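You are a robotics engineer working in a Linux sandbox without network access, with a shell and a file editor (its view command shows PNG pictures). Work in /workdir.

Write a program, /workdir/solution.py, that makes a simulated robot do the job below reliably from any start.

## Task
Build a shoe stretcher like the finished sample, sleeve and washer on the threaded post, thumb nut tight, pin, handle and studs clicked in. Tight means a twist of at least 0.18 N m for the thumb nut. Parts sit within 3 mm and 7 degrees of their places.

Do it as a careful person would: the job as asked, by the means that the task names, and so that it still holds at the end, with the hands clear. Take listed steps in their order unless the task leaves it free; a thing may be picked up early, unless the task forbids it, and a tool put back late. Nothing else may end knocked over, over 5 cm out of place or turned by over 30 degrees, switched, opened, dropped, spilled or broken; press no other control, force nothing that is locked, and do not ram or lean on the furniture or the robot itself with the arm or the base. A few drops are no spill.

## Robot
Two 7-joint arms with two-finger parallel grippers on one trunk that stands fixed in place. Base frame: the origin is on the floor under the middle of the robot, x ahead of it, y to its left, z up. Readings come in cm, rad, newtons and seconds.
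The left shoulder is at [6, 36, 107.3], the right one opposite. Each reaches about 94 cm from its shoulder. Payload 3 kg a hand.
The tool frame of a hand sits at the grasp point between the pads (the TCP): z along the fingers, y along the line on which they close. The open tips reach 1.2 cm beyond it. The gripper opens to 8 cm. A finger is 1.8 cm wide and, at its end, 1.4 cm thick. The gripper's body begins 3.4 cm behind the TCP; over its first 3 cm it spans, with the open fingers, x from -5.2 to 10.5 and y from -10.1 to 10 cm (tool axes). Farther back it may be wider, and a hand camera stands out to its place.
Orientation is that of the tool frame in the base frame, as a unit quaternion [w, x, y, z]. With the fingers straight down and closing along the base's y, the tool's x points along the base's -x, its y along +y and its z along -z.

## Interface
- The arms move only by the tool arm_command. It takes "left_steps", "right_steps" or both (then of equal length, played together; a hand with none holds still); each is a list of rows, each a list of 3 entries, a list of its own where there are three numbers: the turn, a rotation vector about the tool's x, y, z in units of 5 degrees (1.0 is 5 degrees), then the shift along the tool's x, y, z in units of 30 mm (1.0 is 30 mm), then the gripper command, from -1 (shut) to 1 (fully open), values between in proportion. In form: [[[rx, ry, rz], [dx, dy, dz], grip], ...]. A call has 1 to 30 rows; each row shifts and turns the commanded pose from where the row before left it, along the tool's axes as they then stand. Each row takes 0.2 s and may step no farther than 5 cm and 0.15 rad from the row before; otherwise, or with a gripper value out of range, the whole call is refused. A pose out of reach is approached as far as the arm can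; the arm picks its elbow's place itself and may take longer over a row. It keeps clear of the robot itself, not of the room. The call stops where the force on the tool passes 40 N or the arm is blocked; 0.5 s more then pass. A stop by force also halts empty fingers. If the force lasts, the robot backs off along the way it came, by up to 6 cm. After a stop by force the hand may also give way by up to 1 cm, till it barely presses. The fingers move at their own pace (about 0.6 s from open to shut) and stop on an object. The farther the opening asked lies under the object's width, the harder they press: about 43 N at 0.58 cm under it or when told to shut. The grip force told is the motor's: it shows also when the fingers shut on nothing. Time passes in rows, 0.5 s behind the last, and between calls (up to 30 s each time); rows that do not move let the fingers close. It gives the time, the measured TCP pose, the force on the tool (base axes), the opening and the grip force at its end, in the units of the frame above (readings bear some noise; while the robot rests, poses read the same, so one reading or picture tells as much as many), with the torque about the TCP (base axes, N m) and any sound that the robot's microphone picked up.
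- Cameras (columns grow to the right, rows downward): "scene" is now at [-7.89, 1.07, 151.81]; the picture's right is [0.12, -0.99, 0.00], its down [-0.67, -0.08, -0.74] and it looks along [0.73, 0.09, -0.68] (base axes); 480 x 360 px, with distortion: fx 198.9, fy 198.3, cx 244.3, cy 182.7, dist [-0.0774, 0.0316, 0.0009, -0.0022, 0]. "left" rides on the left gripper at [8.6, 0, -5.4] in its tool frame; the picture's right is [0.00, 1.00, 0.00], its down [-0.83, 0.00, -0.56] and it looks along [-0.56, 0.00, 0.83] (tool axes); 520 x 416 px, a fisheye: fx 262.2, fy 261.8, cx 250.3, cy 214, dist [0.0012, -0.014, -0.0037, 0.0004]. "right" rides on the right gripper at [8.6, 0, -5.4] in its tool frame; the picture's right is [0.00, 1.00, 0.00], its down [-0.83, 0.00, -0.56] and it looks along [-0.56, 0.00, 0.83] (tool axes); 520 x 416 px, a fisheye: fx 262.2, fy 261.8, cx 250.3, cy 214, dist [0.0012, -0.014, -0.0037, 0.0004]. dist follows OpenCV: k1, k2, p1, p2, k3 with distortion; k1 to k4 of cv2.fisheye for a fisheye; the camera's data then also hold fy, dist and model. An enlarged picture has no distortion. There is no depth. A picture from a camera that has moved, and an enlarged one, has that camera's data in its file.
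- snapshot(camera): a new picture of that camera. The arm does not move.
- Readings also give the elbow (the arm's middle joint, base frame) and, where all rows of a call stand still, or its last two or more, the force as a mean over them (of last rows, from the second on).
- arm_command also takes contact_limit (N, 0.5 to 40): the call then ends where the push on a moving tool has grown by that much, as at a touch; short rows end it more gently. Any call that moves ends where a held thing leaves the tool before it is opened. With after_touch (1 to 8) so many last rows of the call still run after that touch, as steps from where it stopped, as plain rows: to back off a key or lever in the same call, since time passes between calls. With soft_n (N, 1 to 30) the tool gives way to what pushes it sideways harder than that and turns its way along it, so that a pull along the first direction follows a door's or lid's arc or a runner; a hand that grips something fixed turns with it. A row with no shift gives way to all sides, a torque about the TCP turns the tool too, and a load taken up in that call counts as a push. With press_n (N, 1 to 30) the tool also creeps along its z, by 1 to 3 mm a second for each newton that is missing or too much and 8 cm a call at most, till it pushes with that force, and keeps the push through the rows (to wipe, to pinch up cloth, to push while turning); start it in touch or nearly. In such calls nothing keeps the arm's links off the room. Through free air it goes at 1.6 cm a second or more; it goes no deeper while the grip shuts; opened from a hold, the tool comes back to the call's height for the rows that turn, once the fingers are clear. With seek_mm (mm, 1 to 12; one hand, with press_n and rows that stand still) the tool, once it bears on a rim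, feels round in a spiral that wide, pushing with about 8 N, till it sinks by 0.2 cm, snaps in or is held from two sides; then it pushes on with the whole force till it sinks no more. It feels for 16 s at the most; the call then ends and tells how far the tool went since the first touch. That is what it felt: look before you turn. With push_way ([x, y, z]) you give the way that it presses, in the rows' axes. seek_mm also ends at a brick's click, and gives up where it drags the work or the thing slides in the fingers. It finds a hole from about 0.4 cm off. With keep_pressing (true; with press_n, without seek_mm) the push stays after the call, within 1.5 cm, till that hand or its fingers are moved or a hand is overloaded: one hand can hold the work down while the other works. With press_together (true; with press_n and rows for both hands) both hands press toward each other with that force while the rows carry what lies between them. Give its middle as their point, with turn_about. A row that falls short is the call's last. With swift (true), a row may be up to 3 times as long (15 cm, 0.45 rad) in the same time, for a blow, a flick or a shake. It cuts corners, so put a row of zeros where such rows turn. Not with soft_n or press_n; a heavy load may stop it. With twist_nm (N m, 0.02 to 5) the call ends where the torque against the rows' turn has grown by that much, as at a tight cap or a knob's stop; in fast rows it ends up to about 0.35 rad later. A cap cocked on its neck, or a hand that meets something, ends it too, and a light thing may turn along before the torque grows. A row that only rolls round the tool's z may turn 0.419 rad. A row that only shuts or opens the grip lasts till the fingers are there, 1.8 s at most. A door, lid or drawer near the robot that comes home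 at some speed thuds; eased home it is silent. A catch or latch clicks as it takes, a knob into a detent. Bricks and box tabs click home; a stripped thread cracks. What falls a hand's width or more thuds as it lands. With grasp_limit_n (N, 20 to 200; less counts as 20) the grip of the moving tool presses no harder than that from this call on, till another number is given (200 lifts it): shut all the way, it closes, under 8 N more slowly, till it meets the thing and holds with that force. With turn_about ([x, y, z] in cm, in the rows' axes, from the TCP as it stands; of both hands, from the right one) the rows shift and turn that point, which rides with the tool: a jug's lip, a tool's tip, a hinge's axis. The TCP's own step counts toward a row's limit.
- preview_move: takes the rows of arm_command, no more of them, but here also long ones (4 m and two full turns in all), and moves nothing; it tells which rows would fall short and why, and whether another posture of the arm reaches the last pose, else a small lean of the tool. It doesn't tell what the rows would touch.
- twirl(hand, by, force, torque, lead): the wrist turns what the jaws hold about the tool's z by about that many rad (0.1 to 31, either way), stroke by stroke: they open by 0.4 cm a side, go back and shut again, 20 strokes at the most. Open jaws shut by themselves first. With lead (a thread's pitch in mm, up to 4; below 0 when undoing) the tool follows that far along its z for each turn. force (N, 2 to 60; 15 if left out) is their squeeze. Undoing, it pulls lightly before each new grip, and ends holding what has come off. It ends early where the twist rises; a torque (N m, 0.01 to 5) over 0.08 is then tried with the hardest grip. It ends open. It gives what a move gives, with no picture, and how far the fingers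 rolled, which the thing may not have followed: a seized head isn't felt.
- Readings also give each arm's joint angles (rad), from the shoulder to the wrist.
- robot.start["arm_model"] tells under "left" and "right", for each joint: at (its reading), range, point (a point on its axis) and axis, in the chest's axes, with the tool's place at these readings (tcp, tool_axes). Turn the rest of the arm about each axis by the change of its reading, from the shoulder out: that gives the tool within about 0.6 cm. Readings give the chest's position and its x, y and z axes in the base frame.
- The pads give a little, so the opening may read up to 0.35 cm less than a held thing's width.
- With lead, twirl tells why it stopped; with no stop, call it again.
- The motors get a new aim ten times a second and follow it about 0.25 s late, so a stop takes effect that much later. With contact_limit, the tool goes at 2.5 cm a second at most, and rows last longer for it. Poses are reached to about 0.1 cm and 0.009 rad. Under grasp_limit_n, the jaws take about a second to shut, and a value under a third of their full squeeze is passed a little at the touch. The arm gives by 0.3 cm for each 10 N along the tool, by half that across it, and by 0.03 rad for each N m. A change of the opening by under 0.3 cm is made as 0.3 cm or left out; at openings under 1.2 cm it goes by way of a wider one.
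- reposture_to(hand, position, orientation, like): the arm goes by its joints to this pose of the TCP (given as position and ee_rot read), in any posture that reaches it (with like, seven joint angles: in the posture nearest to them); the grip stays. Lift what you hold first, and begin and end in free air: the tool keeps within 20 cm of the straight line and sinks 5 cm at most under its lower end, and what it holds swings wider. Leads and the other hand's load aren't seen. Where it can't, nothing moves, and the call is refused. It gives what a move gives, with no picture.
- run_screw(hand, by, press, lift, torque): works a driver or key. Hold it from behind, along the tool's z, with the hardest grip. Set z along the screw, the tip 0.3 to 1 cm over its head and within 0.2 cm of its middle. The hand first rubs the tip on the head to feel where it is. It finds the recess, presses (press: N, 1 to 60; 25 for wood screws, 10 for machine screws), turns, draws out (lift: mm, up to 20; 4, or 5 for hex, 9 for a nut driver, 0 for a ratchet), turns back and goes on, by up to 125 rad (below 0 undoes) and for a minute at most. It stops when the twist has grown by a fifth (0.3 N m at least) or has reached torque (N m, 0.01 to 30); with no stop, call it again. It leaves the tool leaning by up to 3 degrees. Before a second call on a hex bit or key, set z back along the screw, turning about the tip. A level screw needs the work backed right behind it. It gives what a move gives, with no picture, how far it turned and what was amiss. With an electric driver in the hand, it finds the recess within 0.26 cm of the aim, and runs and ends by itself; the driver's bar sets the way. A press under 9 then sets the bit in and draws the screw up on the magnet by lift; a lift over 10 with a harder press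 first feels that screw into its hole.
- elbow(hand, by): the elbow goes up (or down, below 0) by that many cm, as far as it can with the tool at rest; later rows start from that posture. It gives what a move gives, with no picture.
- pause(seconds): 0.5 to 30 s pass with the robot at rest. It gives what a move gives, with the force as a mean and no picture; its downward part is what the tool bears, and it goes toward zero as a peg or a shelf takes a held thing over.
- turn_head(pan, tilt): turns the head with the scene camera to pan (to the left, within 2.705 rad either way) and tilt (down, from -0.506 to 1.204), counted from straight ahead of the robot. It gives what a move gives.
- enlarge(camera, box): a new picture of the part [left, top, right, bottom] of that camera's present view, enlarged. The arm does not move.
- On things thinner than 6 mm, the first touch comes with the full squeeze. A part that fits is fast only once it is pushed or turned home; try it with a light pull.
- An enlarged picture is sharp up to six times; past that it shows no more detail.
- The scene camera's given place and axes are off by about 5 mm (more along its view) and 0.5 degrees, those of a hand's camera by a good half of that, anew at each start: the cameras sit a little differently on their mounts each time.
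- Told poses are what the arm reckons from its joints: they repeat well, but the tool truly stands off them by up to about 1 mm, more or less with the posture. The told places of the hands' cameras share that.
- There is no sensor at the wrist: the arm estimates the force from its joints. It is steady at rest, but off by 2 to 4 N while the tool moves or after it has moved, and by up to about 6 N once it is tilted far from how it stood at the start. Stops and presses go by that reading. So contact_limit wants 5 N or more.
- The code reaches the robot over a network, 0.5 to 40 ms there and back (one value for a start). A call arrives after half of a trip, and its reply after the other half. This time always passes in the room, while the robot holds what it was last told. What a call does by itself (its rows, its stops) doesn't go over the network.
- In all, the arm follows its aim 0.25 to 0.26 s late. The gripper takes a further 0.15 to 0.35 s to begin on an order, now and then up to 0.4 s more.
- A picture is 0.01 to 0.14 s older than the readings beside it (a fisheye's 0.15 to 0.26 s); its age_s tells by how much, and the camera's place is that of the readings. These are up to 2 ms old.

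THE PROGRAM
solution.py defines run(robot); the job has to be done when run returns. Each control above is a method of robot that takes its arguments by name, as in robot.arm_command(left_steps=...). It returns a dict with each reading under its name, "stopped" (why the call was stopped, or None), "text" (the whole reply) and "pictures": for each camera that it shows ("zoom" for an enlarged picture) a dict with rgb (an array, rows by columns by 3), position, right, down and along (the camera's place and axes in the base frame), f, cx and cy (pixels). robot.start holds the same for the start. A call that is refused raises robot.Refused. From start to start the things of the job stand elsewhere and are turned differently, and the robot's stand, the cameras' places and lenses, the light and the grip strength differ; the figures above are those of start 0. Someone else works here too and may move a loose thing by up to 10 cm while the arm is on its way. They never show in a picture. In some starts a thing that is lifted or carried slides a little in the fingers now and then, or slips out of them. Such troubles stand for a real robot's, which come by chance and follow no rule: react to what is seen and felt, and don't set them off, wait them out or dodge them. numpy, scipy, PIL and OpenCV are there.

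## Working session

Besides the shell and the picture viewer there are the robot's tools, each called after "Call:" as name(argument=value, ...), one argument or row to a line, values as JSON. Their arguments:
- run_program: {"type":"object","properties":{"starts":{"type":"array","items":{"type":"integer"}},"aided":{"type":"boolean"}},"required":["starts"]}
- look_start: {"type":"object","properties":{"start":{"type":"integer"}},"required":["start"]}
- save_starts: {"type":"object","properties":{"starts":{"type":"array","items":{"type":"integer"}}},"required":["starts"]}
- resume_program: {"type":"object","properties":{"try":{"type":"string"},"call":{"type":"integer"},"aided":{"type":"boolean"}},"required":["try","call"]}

Start 0 reads:
time: 0.0
left_position: [53.54, 24.41, 102.42]
left_ee_rot: [0.0, 0.0, 1.0, 0.0]
left_wrist_force: [0.0, 0.0, 0.0]
left_wrist_torque: [0.0, 0.0, 0.0]
left_finger_gap: 8.01
left_finger_force: 0.0
left_joint angles: [0.126, -0.119, 0.112, 2.335, 0.016, 0.925, 0.227]
left_elbow: [10.31, 34.5, 139.61]
right_position: [50.59, -15.03, 105.18]
right_ee_rot: [0.0, 0.0, 1.0, 0.0]
right_wrist_force: [0.0, 0.0, 0.0]
right_wrist_torque: [0.0, 0.0, 0.0]
right_finger_gap: 8.01
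right_finger_force: 0.0
right_joint angles: [0.337, -0.141, 0.101, 2.285, 0.017, 0.998, 0.428]
right_elbow: [9.19, -34.01, 139.69]
chest position: [0.01, 0.01, 107.29]
chest axes: [[1.0, -0.0002, 0.0], [0.0002, 1.0, 0.0], [0.0, 0.0, 1.0]]
head pan, tilt: [0.124, 0.744]
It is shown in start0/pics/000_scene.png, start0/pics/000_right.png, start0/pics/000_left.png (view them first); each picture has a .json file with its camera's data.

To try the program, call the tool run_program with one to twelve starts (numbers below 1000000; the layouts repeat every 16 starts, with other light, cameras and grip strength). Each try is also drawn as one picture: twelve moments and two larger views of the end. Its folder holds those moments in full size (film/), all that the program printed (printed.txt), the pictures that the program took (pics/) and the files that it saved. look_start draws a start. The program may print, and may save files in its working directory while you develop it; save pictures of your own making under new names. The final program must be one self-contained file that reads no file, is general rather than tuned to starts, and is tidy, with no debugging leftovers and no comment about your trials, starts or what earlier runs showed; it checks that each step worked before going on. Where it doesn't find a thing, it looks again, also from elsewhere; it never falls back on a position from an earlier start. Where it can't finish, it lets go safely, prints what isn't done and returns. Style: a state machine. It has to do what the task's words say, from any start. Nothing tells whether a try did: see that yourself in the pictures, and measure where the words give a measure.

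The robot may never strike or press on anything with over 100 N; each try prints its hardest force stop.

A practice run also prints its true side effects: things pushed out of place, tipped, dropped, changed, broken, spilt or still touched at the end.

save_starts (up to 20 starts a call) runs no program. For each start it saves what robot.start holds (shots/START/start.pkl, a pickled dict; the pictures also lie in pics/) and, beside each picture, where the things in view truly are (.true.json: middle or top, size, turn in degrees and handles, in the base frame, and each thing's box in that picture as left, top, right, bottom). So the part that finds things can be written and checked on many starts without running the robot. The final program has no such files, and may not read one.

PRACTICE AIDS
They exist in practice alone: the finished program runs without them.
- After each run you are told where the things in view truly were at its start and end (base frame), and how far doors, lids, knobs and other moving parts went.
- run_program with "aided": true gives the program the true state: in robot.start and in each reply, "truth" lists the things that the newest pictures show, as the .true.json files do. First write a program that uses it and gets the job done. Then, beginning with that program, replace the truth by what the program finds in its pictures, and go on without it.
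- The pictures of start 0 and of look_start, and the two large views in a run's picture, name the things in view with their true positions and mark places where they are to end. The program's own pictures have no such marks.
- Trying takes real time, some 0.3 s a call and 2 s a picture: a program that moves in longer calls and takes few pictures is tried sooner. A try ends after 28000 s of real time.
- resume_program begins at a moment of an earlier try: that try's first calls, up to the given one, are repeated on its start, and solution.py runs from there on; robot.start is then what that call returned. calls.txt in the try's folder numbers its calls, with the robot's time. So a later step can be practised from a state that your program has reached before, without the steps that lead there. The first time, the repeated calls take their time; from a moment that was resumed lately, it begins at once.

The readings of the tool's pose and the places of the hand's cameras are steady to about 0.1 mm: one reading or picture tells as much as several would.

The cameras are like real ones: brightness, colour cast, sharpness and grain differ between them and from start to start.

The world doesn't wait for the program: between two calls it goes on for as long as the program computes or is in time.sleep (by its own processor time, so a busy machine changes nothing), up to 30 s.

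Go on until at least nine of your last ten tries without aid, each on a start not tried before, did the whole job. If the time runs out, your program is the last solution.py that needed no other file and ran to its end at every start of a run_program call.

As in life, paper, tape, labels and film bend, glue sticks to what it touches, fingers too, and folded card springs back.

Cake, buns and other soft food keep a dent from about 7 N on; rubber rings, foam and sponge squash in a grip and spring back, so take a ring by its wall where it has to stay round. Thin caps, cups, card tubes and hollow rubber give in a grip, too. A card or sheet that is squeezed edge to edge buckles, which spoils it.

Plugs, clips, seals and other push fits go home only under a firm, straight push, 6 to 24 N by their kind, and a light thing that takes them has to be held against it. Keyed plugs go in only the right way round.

```bash
cd /workdir && ls -laR . | head -50 && cat start0/pics/*.json; nproc; free -g; python3 -c "import cv2, scipy, numpy; print(cv2.__version__, scipy.__version__, numpy.__version__)"; python3 --version; pip list 2>/dev/null
```

```text
.:
total 16
drwxr-xr-x  4 agent agent 4096 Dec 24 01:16 .
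drwxr-xr-x 22 root  root  4096 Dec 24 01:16 ..
drwxr-xr-x  2 agent agent 4096 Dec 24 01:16 pics
drwxr-xr-x  3 agent agent 4096 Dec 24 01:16 start0

./pics:
total 8
drwxr-xr-x 2 agent agent 4096 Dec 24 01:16 .
drwxr-xr-x 4 agent agent 4096 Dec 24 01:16 ..

./start0:
total 12
drwxr-xr-x 3 agent agent 4096 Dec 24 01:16 .
drwxr-xr-x 4 agent agent 4096 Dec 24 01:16 ..
drwxr-xr-x 2 agent agent 4096 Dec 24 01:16 pics

./start0/pics:
total 904
drwxr-xr-x 2 agent agent   4096 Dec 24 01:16 .
drwxr-xr-x 3 agent agent   4096 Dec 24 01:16 ..
-rw-r--r-- 1 agent agent    266 Jan  1  1970 000_left.json
-rw-r--r-- 1 agent agent 336125 Jan  1  1970 000_left.png
-rw-r--r-- 1 agent agent    266 Jan  1  1970 000_right.json
-rw-r--r-- 1 agent agent 348503 Jan  1  1970 000_right.png
-rw-r--r-- 1 agent agent    273 Jan  1  1970 000_scene.json
-rw-r--r-- 1 agent agent 211609 Jan  1  1970 000_scene.png
{"position": [44.92, 24.42, 107.81], "right": [-0.0001, 1.0, -0.0001], "down": [0.828, 0.0002, 0.5607], "along": [0.5607, -0.0, -0.828], "f": 262.2, "cx": 250.3, "cy": 214.0, "fy": 261.8, "dist": [0.0012, -0.014, -0.0037, 0.0004], "model": "fisheye", "age_s": 0.196}{"position": [41.88, -15.02, 110.6], "right": [-0.0, 1.0, -0.0008], "down": [0.828, 0.0004, 0.5608], "along": [0.5608, -0.0007, -0.828], "f": 262.2, "cx": 250.3, "cy": 214.0, "fy": 261.8, "dist": [0.0012, -0.014, -0.0037, 0.0004], "model": "fisheye", "age_s": 0.179}{"position": [-7.89, 1.07, 151.81], "right": [0.1241, -0.9923, 0.0], "down": [-0.6716, -0.084, -0.7362], "along": [0.7305, 0.0913, -0.6768], "f": 198.9, "cx": 244.3, "cy": 182.7, "fy": 198.3, "dist": [-0.0774, 0.0316, 0.0009, -0.0022, 0], "model": "radial", "age_s": 0.038}2
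               total        used        free      shared  buff/cache   available
Mem:               3           0           3           0           0           3
Swap:              0           0           0
4.12.0 1.16.1 2.3.5
Python 3.13.15
```

View /workdir/start0/pics/000_scene.png

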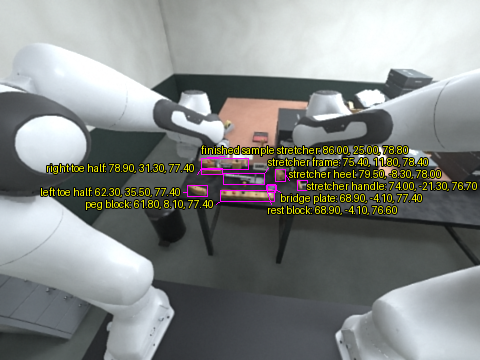

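View /workdir/start0/pics/000_right.png

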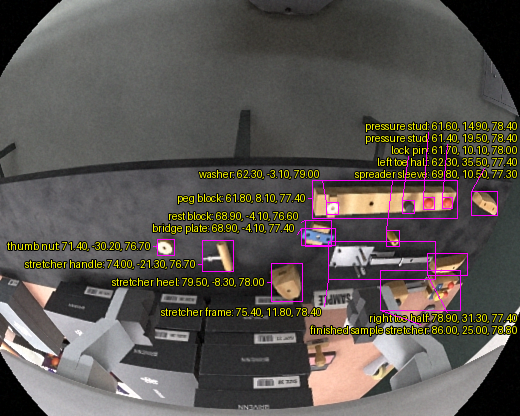

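View /workdir/start0/pics/000_left.png

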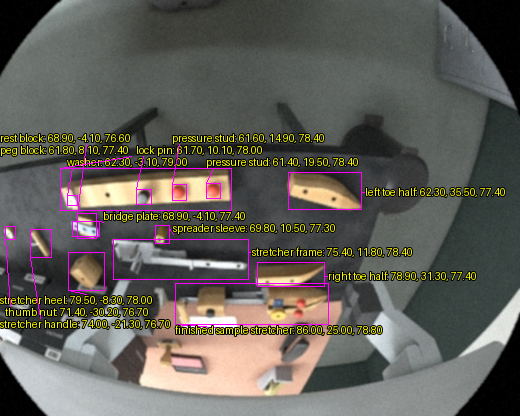

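Call:
save_starts(
  starts=[0,1,2,3,4,5,6,7,8,9,10,11,12,13,14,15],
)

```text
shots/0: start.pkl, pics/000_scene.true.json, pics/000_right.true.json, pics/000_left.true.json
shots/1: start.pkl, pics/000_scene.true.json, pics/000_right.true.json, pics/000_left.true.json
shots/2: start.pkl, pics/000_scene.true.json, pics/000_right.true.json, pics/000_left.true.json
shots/3: start.pkl, pics/000_scene.true.json, pics/000_right.true.json, pics/000_left.true.json
shots/4: start.pkl, pics/000_scene.true.json, pics/000_right.true.json, pics/000_left.true.json
shots/5: start.pkl, pics/000_scene.true.json, pics/000_right.true.json, pics/000_left.true.json
shots/6: start.pkl, pics/000_scene.true.json, pics/000_right.true.json, pics/000_left.true.json
shots/7: start.pkl, pics/000_scene.true.json, pics/000_right.true.json, pics/000_left.true.json
shots/8: start.pkl, pics/000_scene.true.json, pics/000_right.true.json, pics/000_left.true.json
shots/9: start.pkl, pics/000_scene.true.json, pics/000_right.true.json, pics/000_left.true.json
shots/10: start.pkl, pics/000_scene.true.json, pics/000_right.true.json, pics/000_left.true.json
shots/11: start.pkl, pics/000_scene.true.json, pics/000_right.true.json, pics/000_left.true.json
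shots/12: start.pkl, pics/000_scene.true.json, pics/000_right.true.json, pics/000_left.true.json
shots/13: start.pkl, pics/000_scene.true.json, pics/000_right.true.json, pics/000_left.true.json
shots/14: start.pkl, pics/000_scene.true.json, pics/000_right.true.json, pics/000_left.true.json
shots/15: start.pkl, pics/000_scene.true.json, pics/000_right.true.json, pics/000_left.true.json
```

Call:
look_start(
  start=1,
)

```text
time: 0.0
left_position: [60.69, 17.15, 107.93]
left_ee_rot: [0.0, 0.0, 1.0, 0.0]
left_wrist_force: [0.0, 0.0, 0.0]
left_wrist_torque: [0.0, 0.0, 0.0]
left_finger_gap: 8.0
left_finger_force: 0.1
left_joint angles: [0.218, 0.086, 0.117, 1.939, -0.01, 1.115, 0.34]
left_elbow: [16.4, 32.71, 138.09]
right_position: [45.52, -26.87, 111.23]
right_ee_rot: [0.0, 0.0, 1.0, 0.0]
right_wrist_force: [0.0, 0.0, 0.0]
right_wrist_torque: [0.0, 0.0, 0.0]
right_finger_gap: 8.0
right_finger_force: 0.1
right_joint angles: [0.117, -0.468, 0.098, 2.435, 0.047, 1.173, 0.185]
right_elbow: [-1.0, -36.0, 139.18]
chest position: [0.0, -0.01, 107.29]
chest axes: [[1.0, -0.0002, 0.0], [0.0002, 1.0, 0.0], [0.0, 0.0, 1.0]]
head pan, tilt: [-0.166, 0.761]
pictures: runs/002_start1/pics/000_scene.png, runs/002_start1/pics/000_right.png, runs/002_start1/pics/000_left.png
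```

```bash
cd /workdir && cat shots/0/pics/000_right.true.json; echo; python3 -c "
import pickle
d=pickle.load(open('shots/0/start.pkl','rb'))
for k,v in d.items():
    if k=='pictures':
        for c,p in v.items(): print(c,{a:(b if a!='rgb' else b.shape) for a,b in p.items()})
    else: print(k,repr(v))
"
```

```text
{"time_s": 0.0, "things": [{"name": "stretcher frame", "centre": [75.4, 11.8, 78.4], "size": [5.0, 23.9, 4.8], "yaw": 177.0, "tilt": 0, "foot_top_z": [76.0, 80.8], "box": [328, 241, 435, 279]}, {"name": "spreader sleeve", "centre": [69.8, 10.5, 77.3], "size": [1.4, 1.4, 2.7], "yaw": -7.0, "tilt": 0, "foot_top_z": [76.0, 78.7], "box": [386, 230, 399, 246]}, {"name": "left toe half", "centre": [62.3, 35.5, 77.4], "size": [3.4, 11.8, 2.8], "yaw": -12.0, "tilt": 0, "foot_top_z": [76.0, 78.8], "box": [471, 191, 497, 215]}, {"name": "right toe half", "centre": [78.9, 31.3, 77.4], "size": [3.4, 11.8, 2.8], "yaw": -1.0, "tilt": 0, "foot_top_z": [76.0, 78.8], "box": [427, 253, 467, 275]}, {"name": "bridge plate", "centre": [68.9, -4.1, 77.4], "size": [5.4, 1.8, 0.4], "yaw": -106.0, "tilt": 0, "foot_top_z": [77.2, 77.6], "box": [301, 228, 335, 245]}, {"name": "washer", "centre": [62.3, -3.1, 79.0], "size": [1.8, 1.8, 0.2], "yaw": -88.0, "tilt": 0, "foot_top_z": [78.9, 79.1], "box": [326, 202, 338, 214]}, {"name": "stretcher heel", "centre": [79.5, -8.3, 78.0], "size": [4.6, 5.0, 4.0], "yaw": 117.0, "tilt": 0, "foot_top_z": [76.0, 80.0], "box": [271, 263, 302, 301]}, {"name": "thumb nut", "centre": [71.4, -30.2, 76.7], "size": [2.8, 2.8, 1.4], "yaw": -109.0, "tilt": 0, "foot_top_z": [76.0, 77.4], "box": [157, 239, 174, 255]}, {"name": "lock pin", "centre": [61.7, 10.1, 78.0], "size": [1.7, 1.7, 4.0], "yaw": -88.0, "tilt": 0, "foot_top_z": [76.0, 80.0], "box": [402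, 200, 414, 213]}, {"name": "stretcher handle", "centre": [74.0, -21.3, 76.7], "size": [6.4, 1.6, 5.0], "yaw": -170.0, "tilt": 87, "foot_top_z": [75.8, 77.6], "box": [202, 240, 233, 271]}, {"name": "pressure stud", "centre": [61.4, 19.5, 78.4], "size": [1.8, 1.8, 2.1], "yaw": -88.0, "tilt": 0, "foot_top_z": [77.3, 79.4], "box": [442, 197, 452, 208]}, {"name": "pressure stud", "centre": [61.6, 14.9, 78.4], "size": [1.8, 1.8, 2.1], "yaw": -88.0, "tilt": 0, "foot_top_z": [77.3, 79.4], "box": [423, 197, 434, 209]}, {"name": "peg block", "centre": [61.8, 8.1, 77.4], "size": [27.0, 3.6, 2.9], "yaw": -88.0, "tilt": 0, "foot_top_z": [76.0, 78.9], "box": [312, 180, 457, 218]}, {"name": "rest block", "centre": [68.9, -4.1, 76.6], "size": [3.0, 4.0, 1.2], "yaw": -106.0, "tilt": 0, "foot_top_z": [76.0, 77.2], "box": [305, 220, 331, 246]}, {"name": "finished sample stretcher", "centre": [86.0, 25.0, 78.8], "size": [7.1, 28.9, 5.6], "yaw": 0.0, "tilt": 0, "foot_top_z": [76.0, 81.6], "box": [380, 270, 460, 310]}]}
stopped None
text 'time: 0.0\nleft_position: [53.54, 24.41, 102.42]\nleft_ee_rot: [0.0, 0.0, 1.0, 0.0]\nleft_wrist_force: [0.0, 0.0, 0.0]\nleft_wrist_torque: [0.0, 0.0, 0.0]\nleft_finger_gap: 8.01\nleft_finger_force: 0.0\nleft_joint angles: [0.126, -0.119, 0.112, 2.335, 0.016, 0.925, 0.227]\nleft_elbow: [10.31, 34.5, 139.61]\nright_position: [50.59, -15.03, 105.18]\nright_ee_rot: [0.0, 0.0, 1.0, 0.0]\nright_wrist_force: [0.0, 0.0, 0.0]\nright_wrist_torque: [0.0, 0.0, 0.0]\nright_finger_gap: 8.01\nright_finger_force: 0.0\nright_joint angles: [0.337, -0.141, 0.101, 2.285, 0.017, 0.998, 0.428]\nright_elbow: [9.19, -34.01, 139.69]\nchest position: [0.01, 0.01, 107.29]\nchest axes: [[1.0, -0.0002, 0.0], [0.0002, 1.0, 0.0], [0.0, 0.0, 1.0]]\nhead pan, tilt: [0.124, 0.744]'
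time 0.0
left_position [53.54, 24.41, 102.42]
left_ee_rot [0.0, 0.0, 1.0, 0.0]
left_wrist_force [0.0, 0.0, 0.0]
left_wrist_torque [0.0, 0.0, 0.0]
left_finger_gap 8.01
left_finger_force 0.0
left_joint angles [0.126, -0.119, 0.112, 2.335, 0.016, 0.925, 0.227]
left_elbow [10.31, 34.5, 139.61]
right_position [50.59, -15.03, 105.18]
right_ee_rot [0.0, 0.0, 1.0, 0.0]
right_wrist_force [0.0, 0.0, 0.0]
right_wrist_torque [0.0, 0.0, 0.0]
right_finger_gap 8.01
right_finger_force 0.0
right_joint angles [0.337, -0.141, 0.101, 2.285, 0.017, 0.998, 0.428]
right_elbow [9.19, -34.01, 139.69]
chest position [0.01, 0.01, 107.29]
chest axes [[1.0, -0.0002, 0.0], [0.0002, 1.0, 0.0], [0.0, 0.0, 1.0]]
head pan, tilt [0.124, 0.744]
scene {'position': array([ -7.89,   1.07, 151.81]), 'right': array([ 0.1241, -0.9923,  0.    ]), 'down': array([-0.6716, -0.084 , -0.7362]), 'along': array([ 0.7305,  0.0913, -0.6768]), 'f': 198.9, 'cx': 244.3, 'cy': 182.7, 'fy': 198.3, 'dist': array([-0.0774,  0.0316,  0.0009, -0.0022,  0.    ]), 'model': 'radial', 'age_s': 0.038, 'rgb': (360, 480, 3)}
right {'position': array([ 41.88, -15.02, 110.6 ]), 'right': array([-0.e+00,  1.e+00, -8.e-04]), 'down': array([8.280e-01, 4.000e-04, 5.608e-01]), 'along': array([ 5.608e-01, -7.000e-04, -8.280e-01]), 'f': 262.2, 'cx': 250.3, 'cy': 214.0, 'fy': 261.8, 'dist': array([ 0.0012, -0.014 , -0.0037,  0.0004]), 'model': 'fisheye', 'age_s': 0.179, 'rgb': (416, 520, 3)}
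left {'position': array([ 44.92,  24.42, 107.81]), 'right': array([-1.e-04,  1.e+00, -1.e-04]), 'down': array([8.280e-01, 2.000e-04, 5.607e-01]), 'along': array([ 0.5607, -0.    , -0.828 ]), 'f': 262.2, 'cx': 250.3, 'cy': 214.0, 'fy': 261.8, 'dist': array([ 0.0012, -0.014 , -0.0037,  0.0004]), 'model': 'fisheye', 'age_s': 0.196, 'rgb': (416, 520, 3)}
arm_model {'left': {'at': [0.12601, -0.11868, 0.11135, 2.33455, 0.01606, 0.92572, 0.22689], 'range': [[-2.86234, 2.86234], [-1.72788, 1.72788], [-2.86234, 2.86234], [0.10472, 3.03687], [-2.86234, 2.86234], [-0.57596, 3.12414], [-3.64774, 2.07694]], 'point': [[6.0, 36.0, 0.0], [6.0, 36.0, 0.0], [2.29, 36.47, 31.38], [10.25, 34.54, 32.35], [44.94, 26.4, 15.83], [44.94, 26.4, 15.83], [53.51, 24.42, 5.12]], 'axis': [[0.0, 0.0, -1.0], [0.1256, 0.9921, 0.0], [0.1175, -0.0149, -0.993], [0.2343, 0.9721, 0.0132], [-0.7782, 0.1795, 0.6018], [0.225, 0.9744, 0.0003], [0.0005, -0.0005, 1.0]], 'slides': [False, False, False, False, False, False, False], 'tcp': [53.5, 24.43, -4.88], 'tool_axes': [[-1.0, -0.0001, 0.0005], [-0.0001, 1.0, 0.0005], [-0.0005, 0.0005, -1.0]]}, 'right': {'at': [0.33632, -0.1412, 0.10071, 2.28394, 0.01676, 0.99798, 0.42726], 'range': [[-2.86234, 2.86234], [-1.72788, 1.72788], [-2.86234, 2.86234], [0.10472, 3.03687], [-2.86234, 2.86234], [-0.57596, 3.12414], [-3.64774, 2.07694]], 'point': [[6.0, -36.0, 0.0], [6.0, -36.0, 0.0], [1.8, -37.47, 31.29], [9.2, -34.0, 32.44], [42.59, -18.66, 18.57], [42.59, -18.66, 18.57], [50.6, -15.02, 7.87]], 'axis': [[0.0, 0.0, 1.0], [-0.3301, 0.944, 0.0], [-0.1329, -0.0465, 0.99], [-0.4223, 0.9063, -0.0141], [0.765, 0.348, -0.5418], [-0.4141, 0.9102, 0.0], [0.0001, 0.0, -1.0]], 'slides': [False, False, False, False, False, False, False], 'tcp': [50.6, -15.02, -2.13], 'tool_axes': [[-1.0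, 0.0003, -0.0001], [0.0003, 1.0, 0.0], [0.0001, 0.0, -1.0]]}}
```

View /workdir/runs/002_start1/pics/000_left.png

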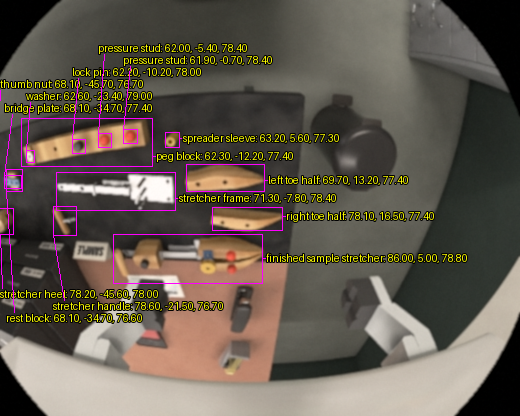

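View /workdir/runs/002_start1/pics/000_scene.png

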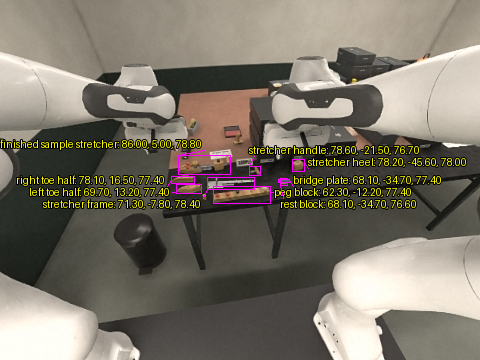

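```bash
cd /workdir && cat > tab.py <<'E'
import json,glob,pickle,sys
for s in range(16):
    T={}
    for f in glob.glob(f'shots/{s}/pics/*.true.json'):
        for t in json.load(open(f))['things']:
            T[(t['name'],tuple(t['centre']))]=t
    d=pickle.load(open(f'shots/{s}/start.pkl','rb'))
    print('---',s,d['left_position'],d['right_position'],d['chest position'])
    for k in sorted(T):
        t=T[k]; print('  %-26s'%t['name'],t['centre'],t['size'],t['yaw'],t['tilt'],t['foot_top_z'],{a:b for a,b in t.items() if a not in('name','centre','size','yaw','tilt','foot_top_z','box')})
E
python3 tab.py | head -150
```

```text
--- 0 [53.54, 24.41, 102.42] [50.59, -15.03, 105.18] [0.01, 0.01, 107.29]
  bridge plate               [68.9, -4.1, 77.4] [5.4, 1.8, 0.4] -106.0 0 [77.2, 77.6] {}
  finished sample stretcher  [86.0, 25.0, 78.8] [7.1, 28.9, 5.6] 0.0 0 [76.0, 81.6] {}
  left toe half              [62.3, 35.5, 77.4] [3.4, 11.8, 2.8] -12.0 0 [76.0, 78.8] {}
  lock pin                   [61.7, 10.1, 78.0] [1.7, 1.7, 4.0] -88.0 0 [76.0, 80.0] {}
  peg block                  [61.8, 8.1, 77.4] [27.0, 3.6, 2.9] -88.0 0 [76.0, 78.9] {}
  pressure stud              [61.4, 19.5, 78.4] [1.8, 1.8, 2.1] -88.0 0 [77.3, 79.4] {}
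  pressure stud              [61.6, 14.9, 78.4] [1.8, 1.8, 2.1] -88.0 0 [77.3, 79.4] {}
  rest block                 [68.9, -4.1, 76.6] [3.0, 4.0, 1.2] -106.0 0 [76.0, 77.2] {}
  right toe half             [78.9, 31.3, 77.4] [3.4, 11.8, 2.8] -1.0 0 [76.0, 78.8] {}
  spreader sleeve            [69.8, 10.5, 77.3] [1.4, 1.4, 2.7] -7.0 0 [76.0, 78.7] {}
  stretcher frame            [75.4, 11.8, 78.4] [5.0, 23.9, 4.8] 177.0 0 [76.0, 80.8] {}
  stretcher handle           [74.0, -21.3, 76.7] [6.4, 1.6, 5.0] -170.0 87 [75.8, 77.6] {}
  stretcher heel             [79.5, -8.3, 78.0] [4.6, 5.0, 4.0] 117.0 0 [76.0, 80.0] {}
  thumb nut                  [71.4, -30.2, 76.7] [2.8, 2.8, 1.4] -109.0 0 [76.0, 77.4] {}
  washer                     [62.3, -3.1, 79.0] [1.8, 1.8, 0.2] -88.0 0 [78.9, 79.1] {}
--- 1 [60.69, 17.15, 107.93] [45.52, -26.87, 111.23] [0.0, -0.01, 107.29]
  bridge plate               [68.1, -34.7, 77.4] [5.4, 1.8, 0.4] -99.0 0 [77.2, 77.6] {}
  finished sample stretcher  [86.0, 5.0, 78.8] [7.1, 28.9, 5.6] 0.0 0 [76.0, 81.6] {}
  left toe half              [69.7, 13.2, 77.4] [3.4, 11.8, 2.8] 7.0 0 [76.0, 78.8] {}
  lock pin                   [62.2, -10.2, 78.0] [1.7, 1.7, 4.0] -88.0 0 [76.0, 80.0] {}
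  peg block                  [62.3, -12.2, 77.4] [27.0, 3.6, 2.9] -88.0 0 [76.0, 78.9] {}
  pressure stud              [61.9, -0.7, 78.4] [1.8, 1.8, 2.1] -88.0 0 [77.3, 79.4] {}
  pressure stud              [62.0, -5.4, 78.4] [1.8, 1.8, 2.1] -88.0 0 [77.3, 79.4] {}
  rest block                 [68.1, -34.7, 76.6] [3.0, 4.0, 1.2] -99.0 0 [76.0, 77.2] {}
  right toe half             [78.1, 16.5, 77.4] [3.4, 11.8, 2.8] -11.0 0 [76.0, 78.8] {}
  spreader sleeve            [63.2, 5.6, 77.3] [1.4, 1.4, 2.7] 151.0 0 [76.0, 78.7] {}
  stretcher frame            [71.3, -7.8, 78.4] [5.0, 23.9, 4.8] -6.0 0 [76.0, 80.8] {}
  stretcher handle           [78.6, -21.5, 76.7] [6.4, 1.6, 5.0] 5.0 87 [75.8, 77.6] {}
  stretcher heel             [78.2, -45.6, 78.0] [4.6, 5.0, 4.0] -160.0 0 [76.0, 80.0] {}
  thumb nut                  [68.1, -45.7, 76.7] [2.8, 2.8, 1.4] -159.0 0 [76.0, 77.4] {}
  washer                     [62.6, -23.4, 79.0] [1.8, 1.8, 0.2] -88.0 0 [78.9, 79.1] {}
--- 2 [60.75, 26.98, 103.4] [59.16, -26.41, 105.3] [0.0, 0.0, 107.31]
  bridge plate               [56.5, -19.2, 77.4] [5.4, 1.8, 0.4] -100.0 0 [77.2, 77.6] {}
  empty size 38 shoe box     [95.1, -24.9, 98.3] [18.3, 28.3, 8.7] -90.0 0 [94.0, 102.7] {}
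  finished sample stretcher  [81.0, 15.0, 78.8] [7.1, 28.9, 5.6] 0.0 0 [76.0, 81.6] {}
  left toe half              [63.4, 23.4, 77.4] [3.4, 11.8, 2.8] 0.0 0 [76.0, 78.8] {}
  lock pin                   [58.8, 0.9, 78.0] [1.7, 1.7, 4.0] -87.0 0 [76.0, 80.0] {}
  pressure stud              [58.3, 10.4, 78.4] [1.8, 1.8, 2.1] -87.0 0 [77.3, 79.4] {}
  pressure stud              [58.6, 5.7, 78.4] [1.8, 1.8, 2.1] -87.0 0 [77.3, 79.4] {}
  rest block                 [56.5, -19.2, 76.6] [3.0, 4.0, 1.2] -100.0 0 [76.0, 77.2] {}
  right toe half             [70.7, 22.8, 77.4] [3.4, 11.8, 2.8] 26.0 0 [76.0, 78.8] {}
  shoe box lid               [95.1, -24.9, 99.8] [19.0, 29.0, 6.2] -90.0 0 [96.7, 102.9] {}
  spreader sleeve            [56.1, 19.5, 77.3] [1.4, 1.4, 2.7] -6.0 0 [76.0, 78.7] {}
  stretcher frame            [67.2, -1.0, 78.4] [5.0, 23.9, 4.8] 7.0 0 [76.0, 80.8] {}
  stretcher handle           [59.2, -5.6, 79.5] [6.4, 1.6, 5.0] -87.0 0 [77.0, 82.0] {}
  stretcher heel             [67.4, -26.6, 78.0] [4.6, 5.0, 4.0] -25.0 0 [76.0, 80.0] {}
  thumb nut                  [76.4, -19.7, 76.7] [2.8, 2.8, 1.4] -6.0 0 [76.0, 77.4] {}
  washer                     [59.6, -12.3, 79.0] [1.8, 1.8, 0.2] -87.0 0 [78.9, 79.1] {}
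--- 3 [54.28, 11.13, 106.52] [56.01, -38.82, 105.2] [-0.0, 0.01, 107.29]
  bridge plate               [64.9, -30.3, 77.4] [5.4, 1.8, 0.4] -59.0 0 [77.2, 77.6] {}
  finished sample stretcher  [86.0, 10.0, 78.8] [7.1, 28.9, 5.6] 0.0 0 [76.0, 81.6] {}
  left toe half              [61.4, 17.1, 77.4] [3.4, 11.8, 2.8] -3.0 0 [76.0, 78.8] {}
  lock pin                   [63.1, -3.8, 78.0] [1.7, 1.7, 4.0] -95.0 0 [76.0, 80.0] {}
  peg block                  [62.9, -5.8, 77.4] [27.0, 3.6, 2.9] -95.0 0 [76.0, 78.9] {}
  pressure stud              [63.5, 1.0, 78.4] [1.8, 1.8, 2.1] -95.0 0 [77.3, 79.4] {}
  pressure stud              [63.9, 5.7, 78.4] [1.8, 1.8, 2.1] -95.0 0 [77.3, 79.4] {}
  rest block                 [64.9, -30.3, 76.6] [3.0, 4.0, 1.2] -59.0 0 [76.0, 77.2] {}
  right toe half             [76.3, 18.4, 77.4] [3.4, 11.8, 2.8] 8.0 0 [76.0, 78.8] {}
  spreader sleeve            [71.4, -18.4, 77.3] [1.4, 1.4, 2.7] -74.0 0 [76.0, 78.7] {}
  stretcher frame            [77.7, -12.9, 78.4] [5.0, 23.9, 4.8] 4.0 0 [76.0, 80.8] {}
  stretcher handle           [66.1, -12.4, 76.7] [6.4, 1.6, 5.0] 138.0 87 [75.8, 77.6] {}
  stretcher heel             [69.1, -40.7, 78.0] [4.6, 5.0, 4.0] -67.0 0 [76.0, 80.0] {}
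  thumb nut                  [73.3, -29.6, 76.7] [2.8, 2.8, 1.4] -27.0 0 [76.0, 77.4] {}
  washer                     [62.0, -16.9, 79.0] [1.8, 1.8, 0.2] -95.0 0 [78.9, 79.1] {}
--- 4 [54.77, 17.7, 108.13] [41.51, -31.18, 105.78] [-0.01, -0.03, 107.3]
  bridge plate               [56.4, -26.5, 77.4] [5.4, 1.8, 0.4] -109.0 0 [77.2, 77.6] {}
  finished sample stretcher  [81.0, 10.0, 78.8] [7.1, 28.9, 5.6] 0.0 0 [76.0, 81.6] {}
  left toe half              [61.7, 20.3, 77.4] [3.4, 11.8, 2.8] -15.0 0 [76.0, 78.8] {}
  lock pin                   [57.7, -2.7, 78.0] [1.7, 1.7, 4.0] -81.0 0 [76.0, 80.0] {}
  peg block                  [58.0, -4.6, 77.4] [27.0, 3.6, 2.9] -81.0 0 [76.0, 78.9] {}
  pressure stud              [56.2, 6.7, 78.4] [1.8, 1.8, 2.1] -81.0 0 [77.3, 79.4] {}
  pressure stud              [57.0, 2.1, 78.4] [1.8, 1.8, 2.1] -81.0 0 [77.3, 79.4] {}
  rest block                 [56.4, -26.5, 76.6] [3.0, 4.0, 1.2] -109.0 0 [76.0, 77.2] {}
  right toe half             [70.8, 19.8, 77.4] [3.4, 11.8, 2.8] 7.0 0 [76.0, 78.8] {}
  spreader sleeve            [68.6, 11.3, 77.3] [1.4, 1.4, 2.7] 90.0 0 [76.0, 78.7] {}
  stretcher frame            [69.7, -12.4, 78.4] [5.0, 23.9, 4.8] 4.0 0 [76.0, 80.8] {}
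  stretcher handle           [74.0, -15.6, 76.7] [6.4, 1.6, 5.0] 85.0 87 [75.8, 77.6] {}
  stretcher heel             [63.8, -45.0, 78.0] [4.6, 5.0, 4.0] -35.0 0 [76.0, 80.0] {}
  thumb nut                  [64.0, -30.1, 76.7] [2.8, 2.8, 1.4] -176.0 0 [76.0, 77.4] {}
  washer                     [59.8, -15.7, 79.0] [1.8, 1.8, 0.2] -81.0 0 [78.9, 79.1] {}
--- 5 [49.35, 26.35, 108.13] [43.85, -20.88, 101.55] [0.0, 0.0, 107.31]
  bridge plate               [36.9, -10.4, 77.4] [5.4, 1.8, 0.4] -105.0 0 [77.2, 77.6] {}
  empty size 38 shoe box     [75.1, -14.9, 98.3] [18.3, 28.3, 8.7] -90.0 0 [94.0, 102.7] {}
  finished sample stretcher  [61.0, 25.0, 78.8] [7.1, 28.9, 5.6] 0.0 0 [76.0, 81.6] {}
  left toe half              [41.9, 33.8, 77.4] [3.4, 11.8, 2.8] -19.0 0 [76.0, 78.8] {}
  lock pin                   [37.1, 9.7, 78.0] [1.7, 1.7, 4.0] -94.0 0 [76.0, 80.0] {}
  pressure stud              [37.4, 14.4, 78.4] [1.8, 1.8, 2.1] -94.0 0 [77.3, 79.4] {}
  pressure stud              [37.8, 19.1, 78.4] [1.8, 1.8, 2.1] -94.0 0 [77.3, 79.4] {}
  rest block                 [36.9, -10.4, 76.6] [3.0, 4.0, 1.2] -105.0 0 [76.0, 77.2] {}
  right toe half             [52.6, 32.1, 77.4] [3.4, 11.8, 2.8] -13.0 0 [76.0, 78.8] {}
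  shoe box lid               [75.1, -14.9, 99.8] [19.0, 29.0, 6.2] -90.0 0 [96.7, 102.9] {}
  spreader sleeve            [53.8, 22.5, 77.3] [1.4, 1.4, 2.7] -74.0 0 [76.0, 78.7] {}
  stretcher frame            [44.6, 9.3, 78.4] [5.0, 23.9, 4.8] -3.0 0 [76.0, 80.8] {}
  stretcher handle           [50.6, -11.5, 76.7] [6.4, 1.6, 5.0] 1.0 87 [75.8, 77.6] {}
  stretcher heel             [41.5, -28.0, 78.0] [4.6, 5.0, 4.0] 22.0 0 [76.0, 80.0] {}
  thumb nut                  [43.0, -17.5, 76.7] [2.8, 2.8, 1.4] 50.0 0 [76.0, 77.4] {}
  washer                     [36.1, -3.5, 79.0] [1.8, 1.8, 0.2] -94.0 0 [78.9, 79.1] {}
--- 6 [55.82, 21.34, 103.12] [48.84, -16.38, 108.34] [-0.0, 0.0, 107.29]
  bridge plate               [74.3, -12.4, 77.4] [5.4, 1.8, 0.4] -71.0 0 [77.2, 77.6] {}
  finished sample stretcher  [91.0, 15.0, 78.8] [7.1, 28.9, 5.6] 0.0 0 [76.0, 81.6] {}
  left toe half              [71.1, 27.3, 77.4] [3.4, 11.8, 2.8] -5.0 0 [76.0, 78.8] {}
  lock pin                   [66.9, 3.6, 78.0] [1.7, 1.7, 4.0] -88.0 0 [76.0, 80.0] {}
  peg block                  [67.0, 1.6, 77.4] [27.0, 3.6, 2.9] -88.0 0 [76.0, 78.9] {}
  pressure stud              [66.5, 13.1, 78.4] [1.8, 1.8, 2.1] -88.0 0 [77.3, 79.4] {}
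  pressure stud              [66.7, 8.4, 78.4] [1.8, 1.8, 2.1] -88.0 0 [77.3, 79.4] {}
  rest block                 [74.3, -12.4, 76.6] [3.0, 4.0, 1.2] -71.0 0 [76.0, 77.2] {}
  right toe half             [80.8, 26.8, 77.4] [3.4, 11.8, 2.8] 10.0 0 [76.0, 78.8] {}
  spreader sleeve            [78.0, 13.9, 77.3] [1.4, 1.4, 2.7] -128.0 0 [76.0, 78.7] {}
  stretcher frame            [82.7, -3.7, 78.4] [5.0, 23.9, 4.8] -3.0 0 [76.0, 80.8] {}
  stretcher handle           [78.8, -4.7, 76.7] [6.4, 1.6, 5.0] -90.0 87 [75.8, 77.6] {}
  stretcher heel             [76.5, -22.5, 78.0] [4.6, 5.0, 4.0] -126.0 0 [76.0, 80.0] {}
  thumb nut                  [82.3, -32.4, 76.7] [2.8, 2.8, 1.4] -44.0 0 [76.0, 77.4] {}
  washer                     [67.4, -9.6, 79.0] [1.8, 1.8, 0.2] -88.0 0 [78.9, 79.1] {}
--- 7 [61.62, 24.16, 105.52] [59.33, -27.09, 104.8] [0.01, -0.0, 107.29]
  bridge plate               [69.7, -15.0, 77.4] [5.4, 1.8, 0.4] -72.0 0 [77.2, 77.6] {}
  finished sample stretcher  [86.0, 15.0, 78.8] [7.1, 28.9, 5.6] 0.0 0 [76.0, 81.6] {}
  left toe half              [62.9, 22.4, 77.4] [3.4, 11.8, 2.8] -12.0 0 [76.0, 78.8] {}
  lock pin                   [63.2, 0.0, 78.0] [1.7, 1.7, 4.0] -90.0 0 [76.0, 80.0] {}
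  peg block                  [63.2, -2.0, 77.4] [27.0, 3.6, 2.9] -90.0 0 [76.0, 78.9] {}
  pressure stud              [63.2, 4.8, 78.4] [1.8, 1.8, 2.1] -90.0 0 [77.3, 79.4] {}
  pressure stud              [63.2, 9.5, 78.4] [1.8, 1.8, 2.1] -90.0 0 [77.3, 79.4] {}
  rest block                 [69.7, -15.0, 76.6] [3.0, 4.0, 1.2] -72.0 0 [76.0, 77.2] {}
  right toe half             [75.9, 24.7, 77.4] [3.4, 11.8, 2.8] -4.0 0 [76.0, 78.8] {}
  shoe box lid               [100.1, -24.9, 99.8] [19.0, 29.0, 6.2] -90.0 0 [96.7, 102.9] {}
  spreader sleeve            [70.4, 0.8, 77.3] [1.4, 1.4, 2.7] -152.0 0 [76.0, 78.7] {}
  stretcher frame            [76.9, 3.0, 78.4] [5.0, 23.9, 4.8] -4.0 0 [76.0, 80.8] {}
  stretcher handle           [68.7, -8.0, 76.7] [6.4, 1.6, 5.0] 92.0 87 [75.8, 77.6] {}
  stretcher heel             [72.2, -25.8, 78.0] [4.6, 5.0, 4.0] -42.0 0 [76.0, 80.0] {}
  thumb nut                  [71.3, -34.7, 76.7] [2.8, 2.8, 1.4] -31.0 0 [76.0, 77.4] {}
  washer                     [63.2, -13.2, 79.0] [1.8, 1.8, 0.2] -90.0 0 [78.9, 79.1] {}
--- 8 [56.13, 18.84, 107.95] [48.14, -25.78, 109.38] [-0.01, -0.02, 107.28]
  bridge plate               [68.8, -31.4, 77.4] [5.4, 1.8, 0.4] -68.0 0 [77.2, 77.6] {}
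  left toe half              [70.4, 20.0, 77.4] [3.4, 11.8, 2.8] -28.0 0 [76.0, 78.8] {}
  lock pin                   [70.2, -1.9, 78.0] [1.7, 1.7, 4.0] -94.0 0 [76.0, 80.0] {}
  peg block                  [70.1, -3.9, 77.4] [27.0, 3.6, 2.9] -94.0 0 [76.0, 78.9] {}
  pressure stud              [70.6, 2.9, 78.4] [1.8, 1.8, 2.1] -94.0 0 [77.3, 79.4] {}
  pressure stud              [70.9, 7.6, 78.4] [1.8, 1.8, 2.1] -94.0 0 [77.3, 79.4] {}
  rest block                 [68.8, -31.4, 76.6] [3.0, 4.0, 1.2] -68.0 0 [76.0, 77.2] {}
  right toe half             [81.2, 20.7, 77.4] [3.4, 11.8, 2.8] 16.0 0 [76.0, 78.8] {}
  spreader sleeve            [80.0, -22.4, 77.3] [1.4, 1.4, 2.7] 38.0 0 [76.0, 78.7] {}
  stretcher frame            [79.0, -4.4, 78.4] [5.0, 23.9, 4.8] 10.0 0 [76.0, 80.8] {}
  stretcher handle           [79.2, -29.2, 76.7] [6.4, 1.6, 5.0] 178.0 87 [75.8, 77.6] {}
  stretcher heel             [79.0, -41.4, 78.0] [4.6, 5.0, 4.0] -56.0 0 [76.0, 80.0] {}
  thumb nut                  [72.2, -44.0, 76.7] [2.8, 2.8, 1.4] -111.0 0 [76.0, 77.4] {}
  washer                     [69.3, -15.0, 79.0] [1.8, 1.8, 0.2] -94.0 0 [78.9, 79.1] {}
--- 9 [58.71, 20.34, 105.74] [51.69, -29.91, 108.47] [0.01, -0.01, 107.31]
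  bridge plate               [69.4, -16.0, 77.4] [5.4, 1.8, 0.4] -98.0 0 [77.2, 77.6] {}
  finished sample stretcher  [91.0, 15.1, 78.8] [7.1, 28.9, 5.6] 0.0 0 [76.0, 81.6] {}
  left toe half              [70.1, 26.5, 77.4] [3.4, 11.8, 2.8] 9.0 0 [76.0, 78.8] {}
```

```bash
cd /workdir && cat > tab2.py <<'E'
import json,glob,pickle,sys
import numpy as np, cv2
ims=[]
for s in range(16):
    T={}
    for f in glob.glob(f'shots/{s}/pics/*.true.json'):
        for t in json.load(open(f))['things']:
            T[(t['name'],tuple(t['centre']))]=t
    d=pickle.load(open(f'shots/{s}/start.pkl','rb'))
    out=[]
    for k in sorted(T):
        t=T[k]
        if any(w in t['name'] for w in ['stud','lock','washer','rest','box']): continue
        out.append('%s %.0f,%.0f y%.0f%s'%(t['name'].replace('stretcher','').replace('spreader','').strip()[:7],t['centre'][0],t['centre'][1],t['yaw'],' T%d'%t['tilt'] if t['tilt'] else ''))
    print(s,' | '.join(out))
E
python3 tab2.py
```

```text
0 bridge  69,-4 y-106 | finishe 86,25 y0 | left to 62,36 y-12 | right t 79,31 y-1 | sleeve 70,10 y-7 | frame 75,12 y177 | handle 74,-21 y-170 T87 | heel 80,-8 y117 | thumb n 71,-30 y-109
1 bridge  68,-35 y-99 | finishe 86,5 y0 | left to 70,13 y7 | right t 78,16 y-11 | sleeve 63,6 y151 | frame 71,-8 y-6 | handle 79,-22 y5 T87 | heel 78,-46 y-160 | thumb n 68,-46 y-159
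2 bridge  56,-19 y-100 | finishe 81,15 y0 | left to 63,23 y0 | right t 71,23 y26 | sleeve 56,20 y-6 | frame 67,-1 y7 | handle 59,-6 y-87 | heel 67,-27 y-25 | thumb n 76,-20 y-6
3 bridge  65,-30 y-59 | finishe 86,10 y0 | left to 61,17 y-3 | right t 76,18 y8 | sleeve 71,-18 y-74 | frame 78,-13 y4 | handle 66,-12 y138 T87 | heel 69,-41 y-67 | thumb n 73,-30 y-27
4 bridge  56,-26 y-109 | finishe 81,10 y0 | left to 62,20 y-15 | right t 71,20 y7 | sleeve 69,11 y90 | frame 70,-12 y4 | handle 74,-16 y85 T87 | heel 64,-45 y-35 | thumb n 64,-30 y-176
5 bridge  37,-10 y-105 | finishe 61,25 y0 | left to 42,34 y-19 | right t 53,32 y-13 | sleeve 54,22 y-74 | frame 45,9 y-3 | handle 51,-12 y1 T87 | heel 42,-28 y22 | thumb n 43,-18 y50
6 bridge  74,-12 y-71 | finishe 91,15 y0 | left to 71,27 y-5 | right t 81,27 y10 | sleeve 78,14 y-128 | frame 83,-4 y-3 | handle 79,-5 y-90 T87 | heel 76,-22 y-126 | thumb n 82,-32 y-44
7 bridge  70,-15 y-72 | finishe 86,15 y0 | left to 63,22 y-12 | right t 76,25 y-4 | sleeve 70,1 y-152 | frame 77,3 y-4 | handle 69,-8 y92 T87 | heel 72,-26 y-42 | thumb n 71,-35 y-31
8 bridge  69,-31 y-68 | left to 70,20 y-28 | right t 81,21 y16 | sleeve 80,-22 y38 | frame 79,-4 y10 | handle 79,-29 y178 T87 | heel 79,-41 y-56 | thumb n 72,-44 y-111
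9 bridge  69,-16 y-98 | finishe 91,15 y0 | left to 70,26 y9 | right t 83,19 y7 | sleeve 86,-9 y84 | frame 79,-5 y0 | handle 70,-11 y-93 T61 | heel 76,-26 y103 | thumb n 82,-35 y65
10 bridge  48,-34 y-68 | left to 48,10 y-8 | right t 60,15 y3 | sleeve 63,4 y64 | frame 56,-9 y6 | handle 47,-16 y-89 | heel 58,-35 y171 | thumb n 65,-52 y131
11 bridge  48,-15 y-120 | left to 47,32 y3 | right t 63,34 y8 | sleeve 56,26 y-34 | frame 62,6 y1 | handle 57,-14 y-24 T87 | heel 54,-26 y-18 | thumb n 55,-3 y-37
12 bridge  56,-17 y-90 | finishe 76,15 y0 | left to 55,25 y1 | right t 65,26 y11 | sleeve 64,10 y150 | frame 62,-10 y0 | handle 67,-23 y34 T87 | heel 67,-40 y-107 | thumb n 52,-33 y148
13 bridge  68,-25 y-104 | finishe 86,15 y0 | left to 66,27 y19 | right t 74,25 y-1 | sleeve 79,20 y113 | frame 74,3 y-6 | handle 69,-7 y-113 T87 | heel 71,-36 y-118 | thumb n 80,-17 y-124
14 bridge  52,-13 y-125 | finishe 76,25 y0 | left to 59,30 y-6 | right t 67,28 y-11 | sleeve 69,-6 y-52 | frame 60,6 y4 | handle 60,-13 y-10 T87 | heel 61,-24 y-144 | thumb n 50,-23 y-176
15 bridge  47,-29 y-88 | finishe 71,10 y0 | left to 55,15 y0 | right t 63,21 y-12 | sleeve 47,23 y-175 | frame 61,-5 y-3 | handle 61,-28 y-122 T87 | heel 51,-36 y-96 | thumb n 51,-44 y-14
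```

```bash
mkdir -p /workdir/dev && cd /workdir && cat > dev/base.py <<'E'
import numpy as np, cv2, pickle, time
from scipy.spatial.transform import Rotation as Rot

def quat2R(q): return Rot.from_quat([q[1],q[2],q[3],q[0]]).as_matrix()
def R2quat(R):
    q=Rot.from_matrix(R).as_quat(); return [float(q[3]),float(q[0]),float(q[1]),float(q[2])]
def rotv(v): return Rot.from_rotvec(v).as_matrix()
def Rz(a): return rotv([0,0,a])
DOWN=np.diag([-1.,1,-1])
CAMP=np.array([8.6,0,-5.4])
CAMR=np.array([[0,1,0],[-0.828,0,-0.5607],[-0.5607,0,0.828]]).T
class Bot:
    def __init__(s,robot):
        s.r=robot; s.last=robot.start; s.grip={'left':1.0,'right':1.0}
    def pose(s,h): return np.array(s.last[h+'_position'],float),quat2R(s.last[h+'_ee_rot'])
    def call(s,name,**k):
        o=getattr(s.r,name)(**k)
        if 'left_position' in o: s.last=o
        return o
    def rows(s,h,p,R,grip=None,step=4.0,turn=0.13,frm=None):
        p0,R0=frm if frm is not None else s.pose(h)
        g=s.grip[h] if grip is None else grip
        s.grip[h]=g
        rv=Rot.from_matrix(R0.T@R).as_rotvec()
        n=int(max(1,np.ceil(np.linalg.norm(p-p0)/step),np.ceil(np.linalg.norm(rv)/turn)))
        out=[]
        for i in range(n):
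            Ri=R0@rotv(rv*i/n)
            out.append([list(map(float,np.degrees(rv/n)/5)),list(map(float,Ri.T@(p-p0)/n/3)),float(g)])
        return out
    def move(s,h,p,R=None,grip=None,step=4.0,turn=0.13,hold=0,**k):
        p=np.array(p,float)
        if R is None: R=s.pose(h)[1]
        rows=s.rows(h,p,R,grip,step,turn)+[[[0,0,0],[0,0,0],s.grip[h]]]*hold
        for i in range(0,len(rows),30):
            o=s.call('arm_command',**{h+'_steps':rows[i:i+30]},**k)
            if o['stopped']: print('STOP',o['stopped']); break
        pp,RR=s.pose(h)
        print(h,'move',np.round(p,2),'err',np.round(pp-p,2),np.round(np.degrees(Rot.from_matrix(RR@R.T).as_rotvec()),2),'F',o[h+'_wrist_force'],'gap',o[h+'_finger_gap'])
        return o
def look_pose(target,dist,az,el):
    """camera at dist from target, looking along azimuth az, elevation el down"""
    a=np.array([np.cos(el)*np.cos(az),np.cos(el)*np.sin(az),-np.sin(el)])
    r=np.array([-np.sin(az),np.cos(az),0]); d=np.cross(a,r)
    Rc=np.array([r,d,a]).T
    R=Rc@CAMR.T
    u,_,v=np.linalg.svd(R); R=u@v
    return np.array(target)-a*dist-R@CAMP,R
def project(pic,P):
    P=np.atleast_2d(P)-pic['position']
    x,y,z=P@pic['right'],P@pic['down'],P@pic['along']
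    m=pic.get('model')
    fy=pic.get('fy',pic['f'])
    if m=='fisheye':
        r=np.hypot(x,y)+1e-12; th=np.arctan2(r,z); k=pic['dist']
        td=th*(1+k[0]*th**2+k[1]*th**4+k[2]*th**6+k[3]*th**8)
        a,b=td*x/r,td*y/r
    elif m=='radial':
        a0,b0=x/z,y/z; r2=a0*a0+b0*b0; k=pic['dist']
        g=1+k[0]*r2+k[1]*r2**2+k[4]*r2**3
        a=a0*g+2*k[2]*a0*b0+k[3]*(r2+2*a0*a0); b=b0*g+k[2]*(r2+2*b0*b0)+2*k[3]*a0*b0
    else: a,b=x/z,y/z
    return np.stack([pic['f']*a+pic['cx'],fy*b+pic['cy']],-1)
E
cat > dev/ex1.py <<'E'
def run(robot):
    b=Bot(robot)
    T={t['name']:t for t in robot.start['truth']}
    print(robot.start['truth'][:2])
    c=np.array(T['finished sample stretcher']['centre'])
    first=True
    for az,el,dist in [(0,56,24),(0,88,24),(0,25,26),(70,35,28),(-70,35,28)]:
        p,R=look_pose(c,dist,np.radians(az),np.radians(el))
        o=b.move('left',p,R,hold=2)
        if first: print(o['text']); print(o.keys(), o['pictures'].keys())
        o=b.call('snapshot',camera='left')
        if first: print(o['text']); print(o.keys())
        for box in ([90,134,290,294],[210,134,410,294]):
            o=b.call('enlarge',camera='left',box=box)
            if first: print(o['text']); print({k:(v if k!='rgb' else v.shape) for k,v in o['pictures']['zoom'].items()})
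        first=False
E
cat dev/base.py dev/ex1.py > solution.py
```

```text
(no output)
```

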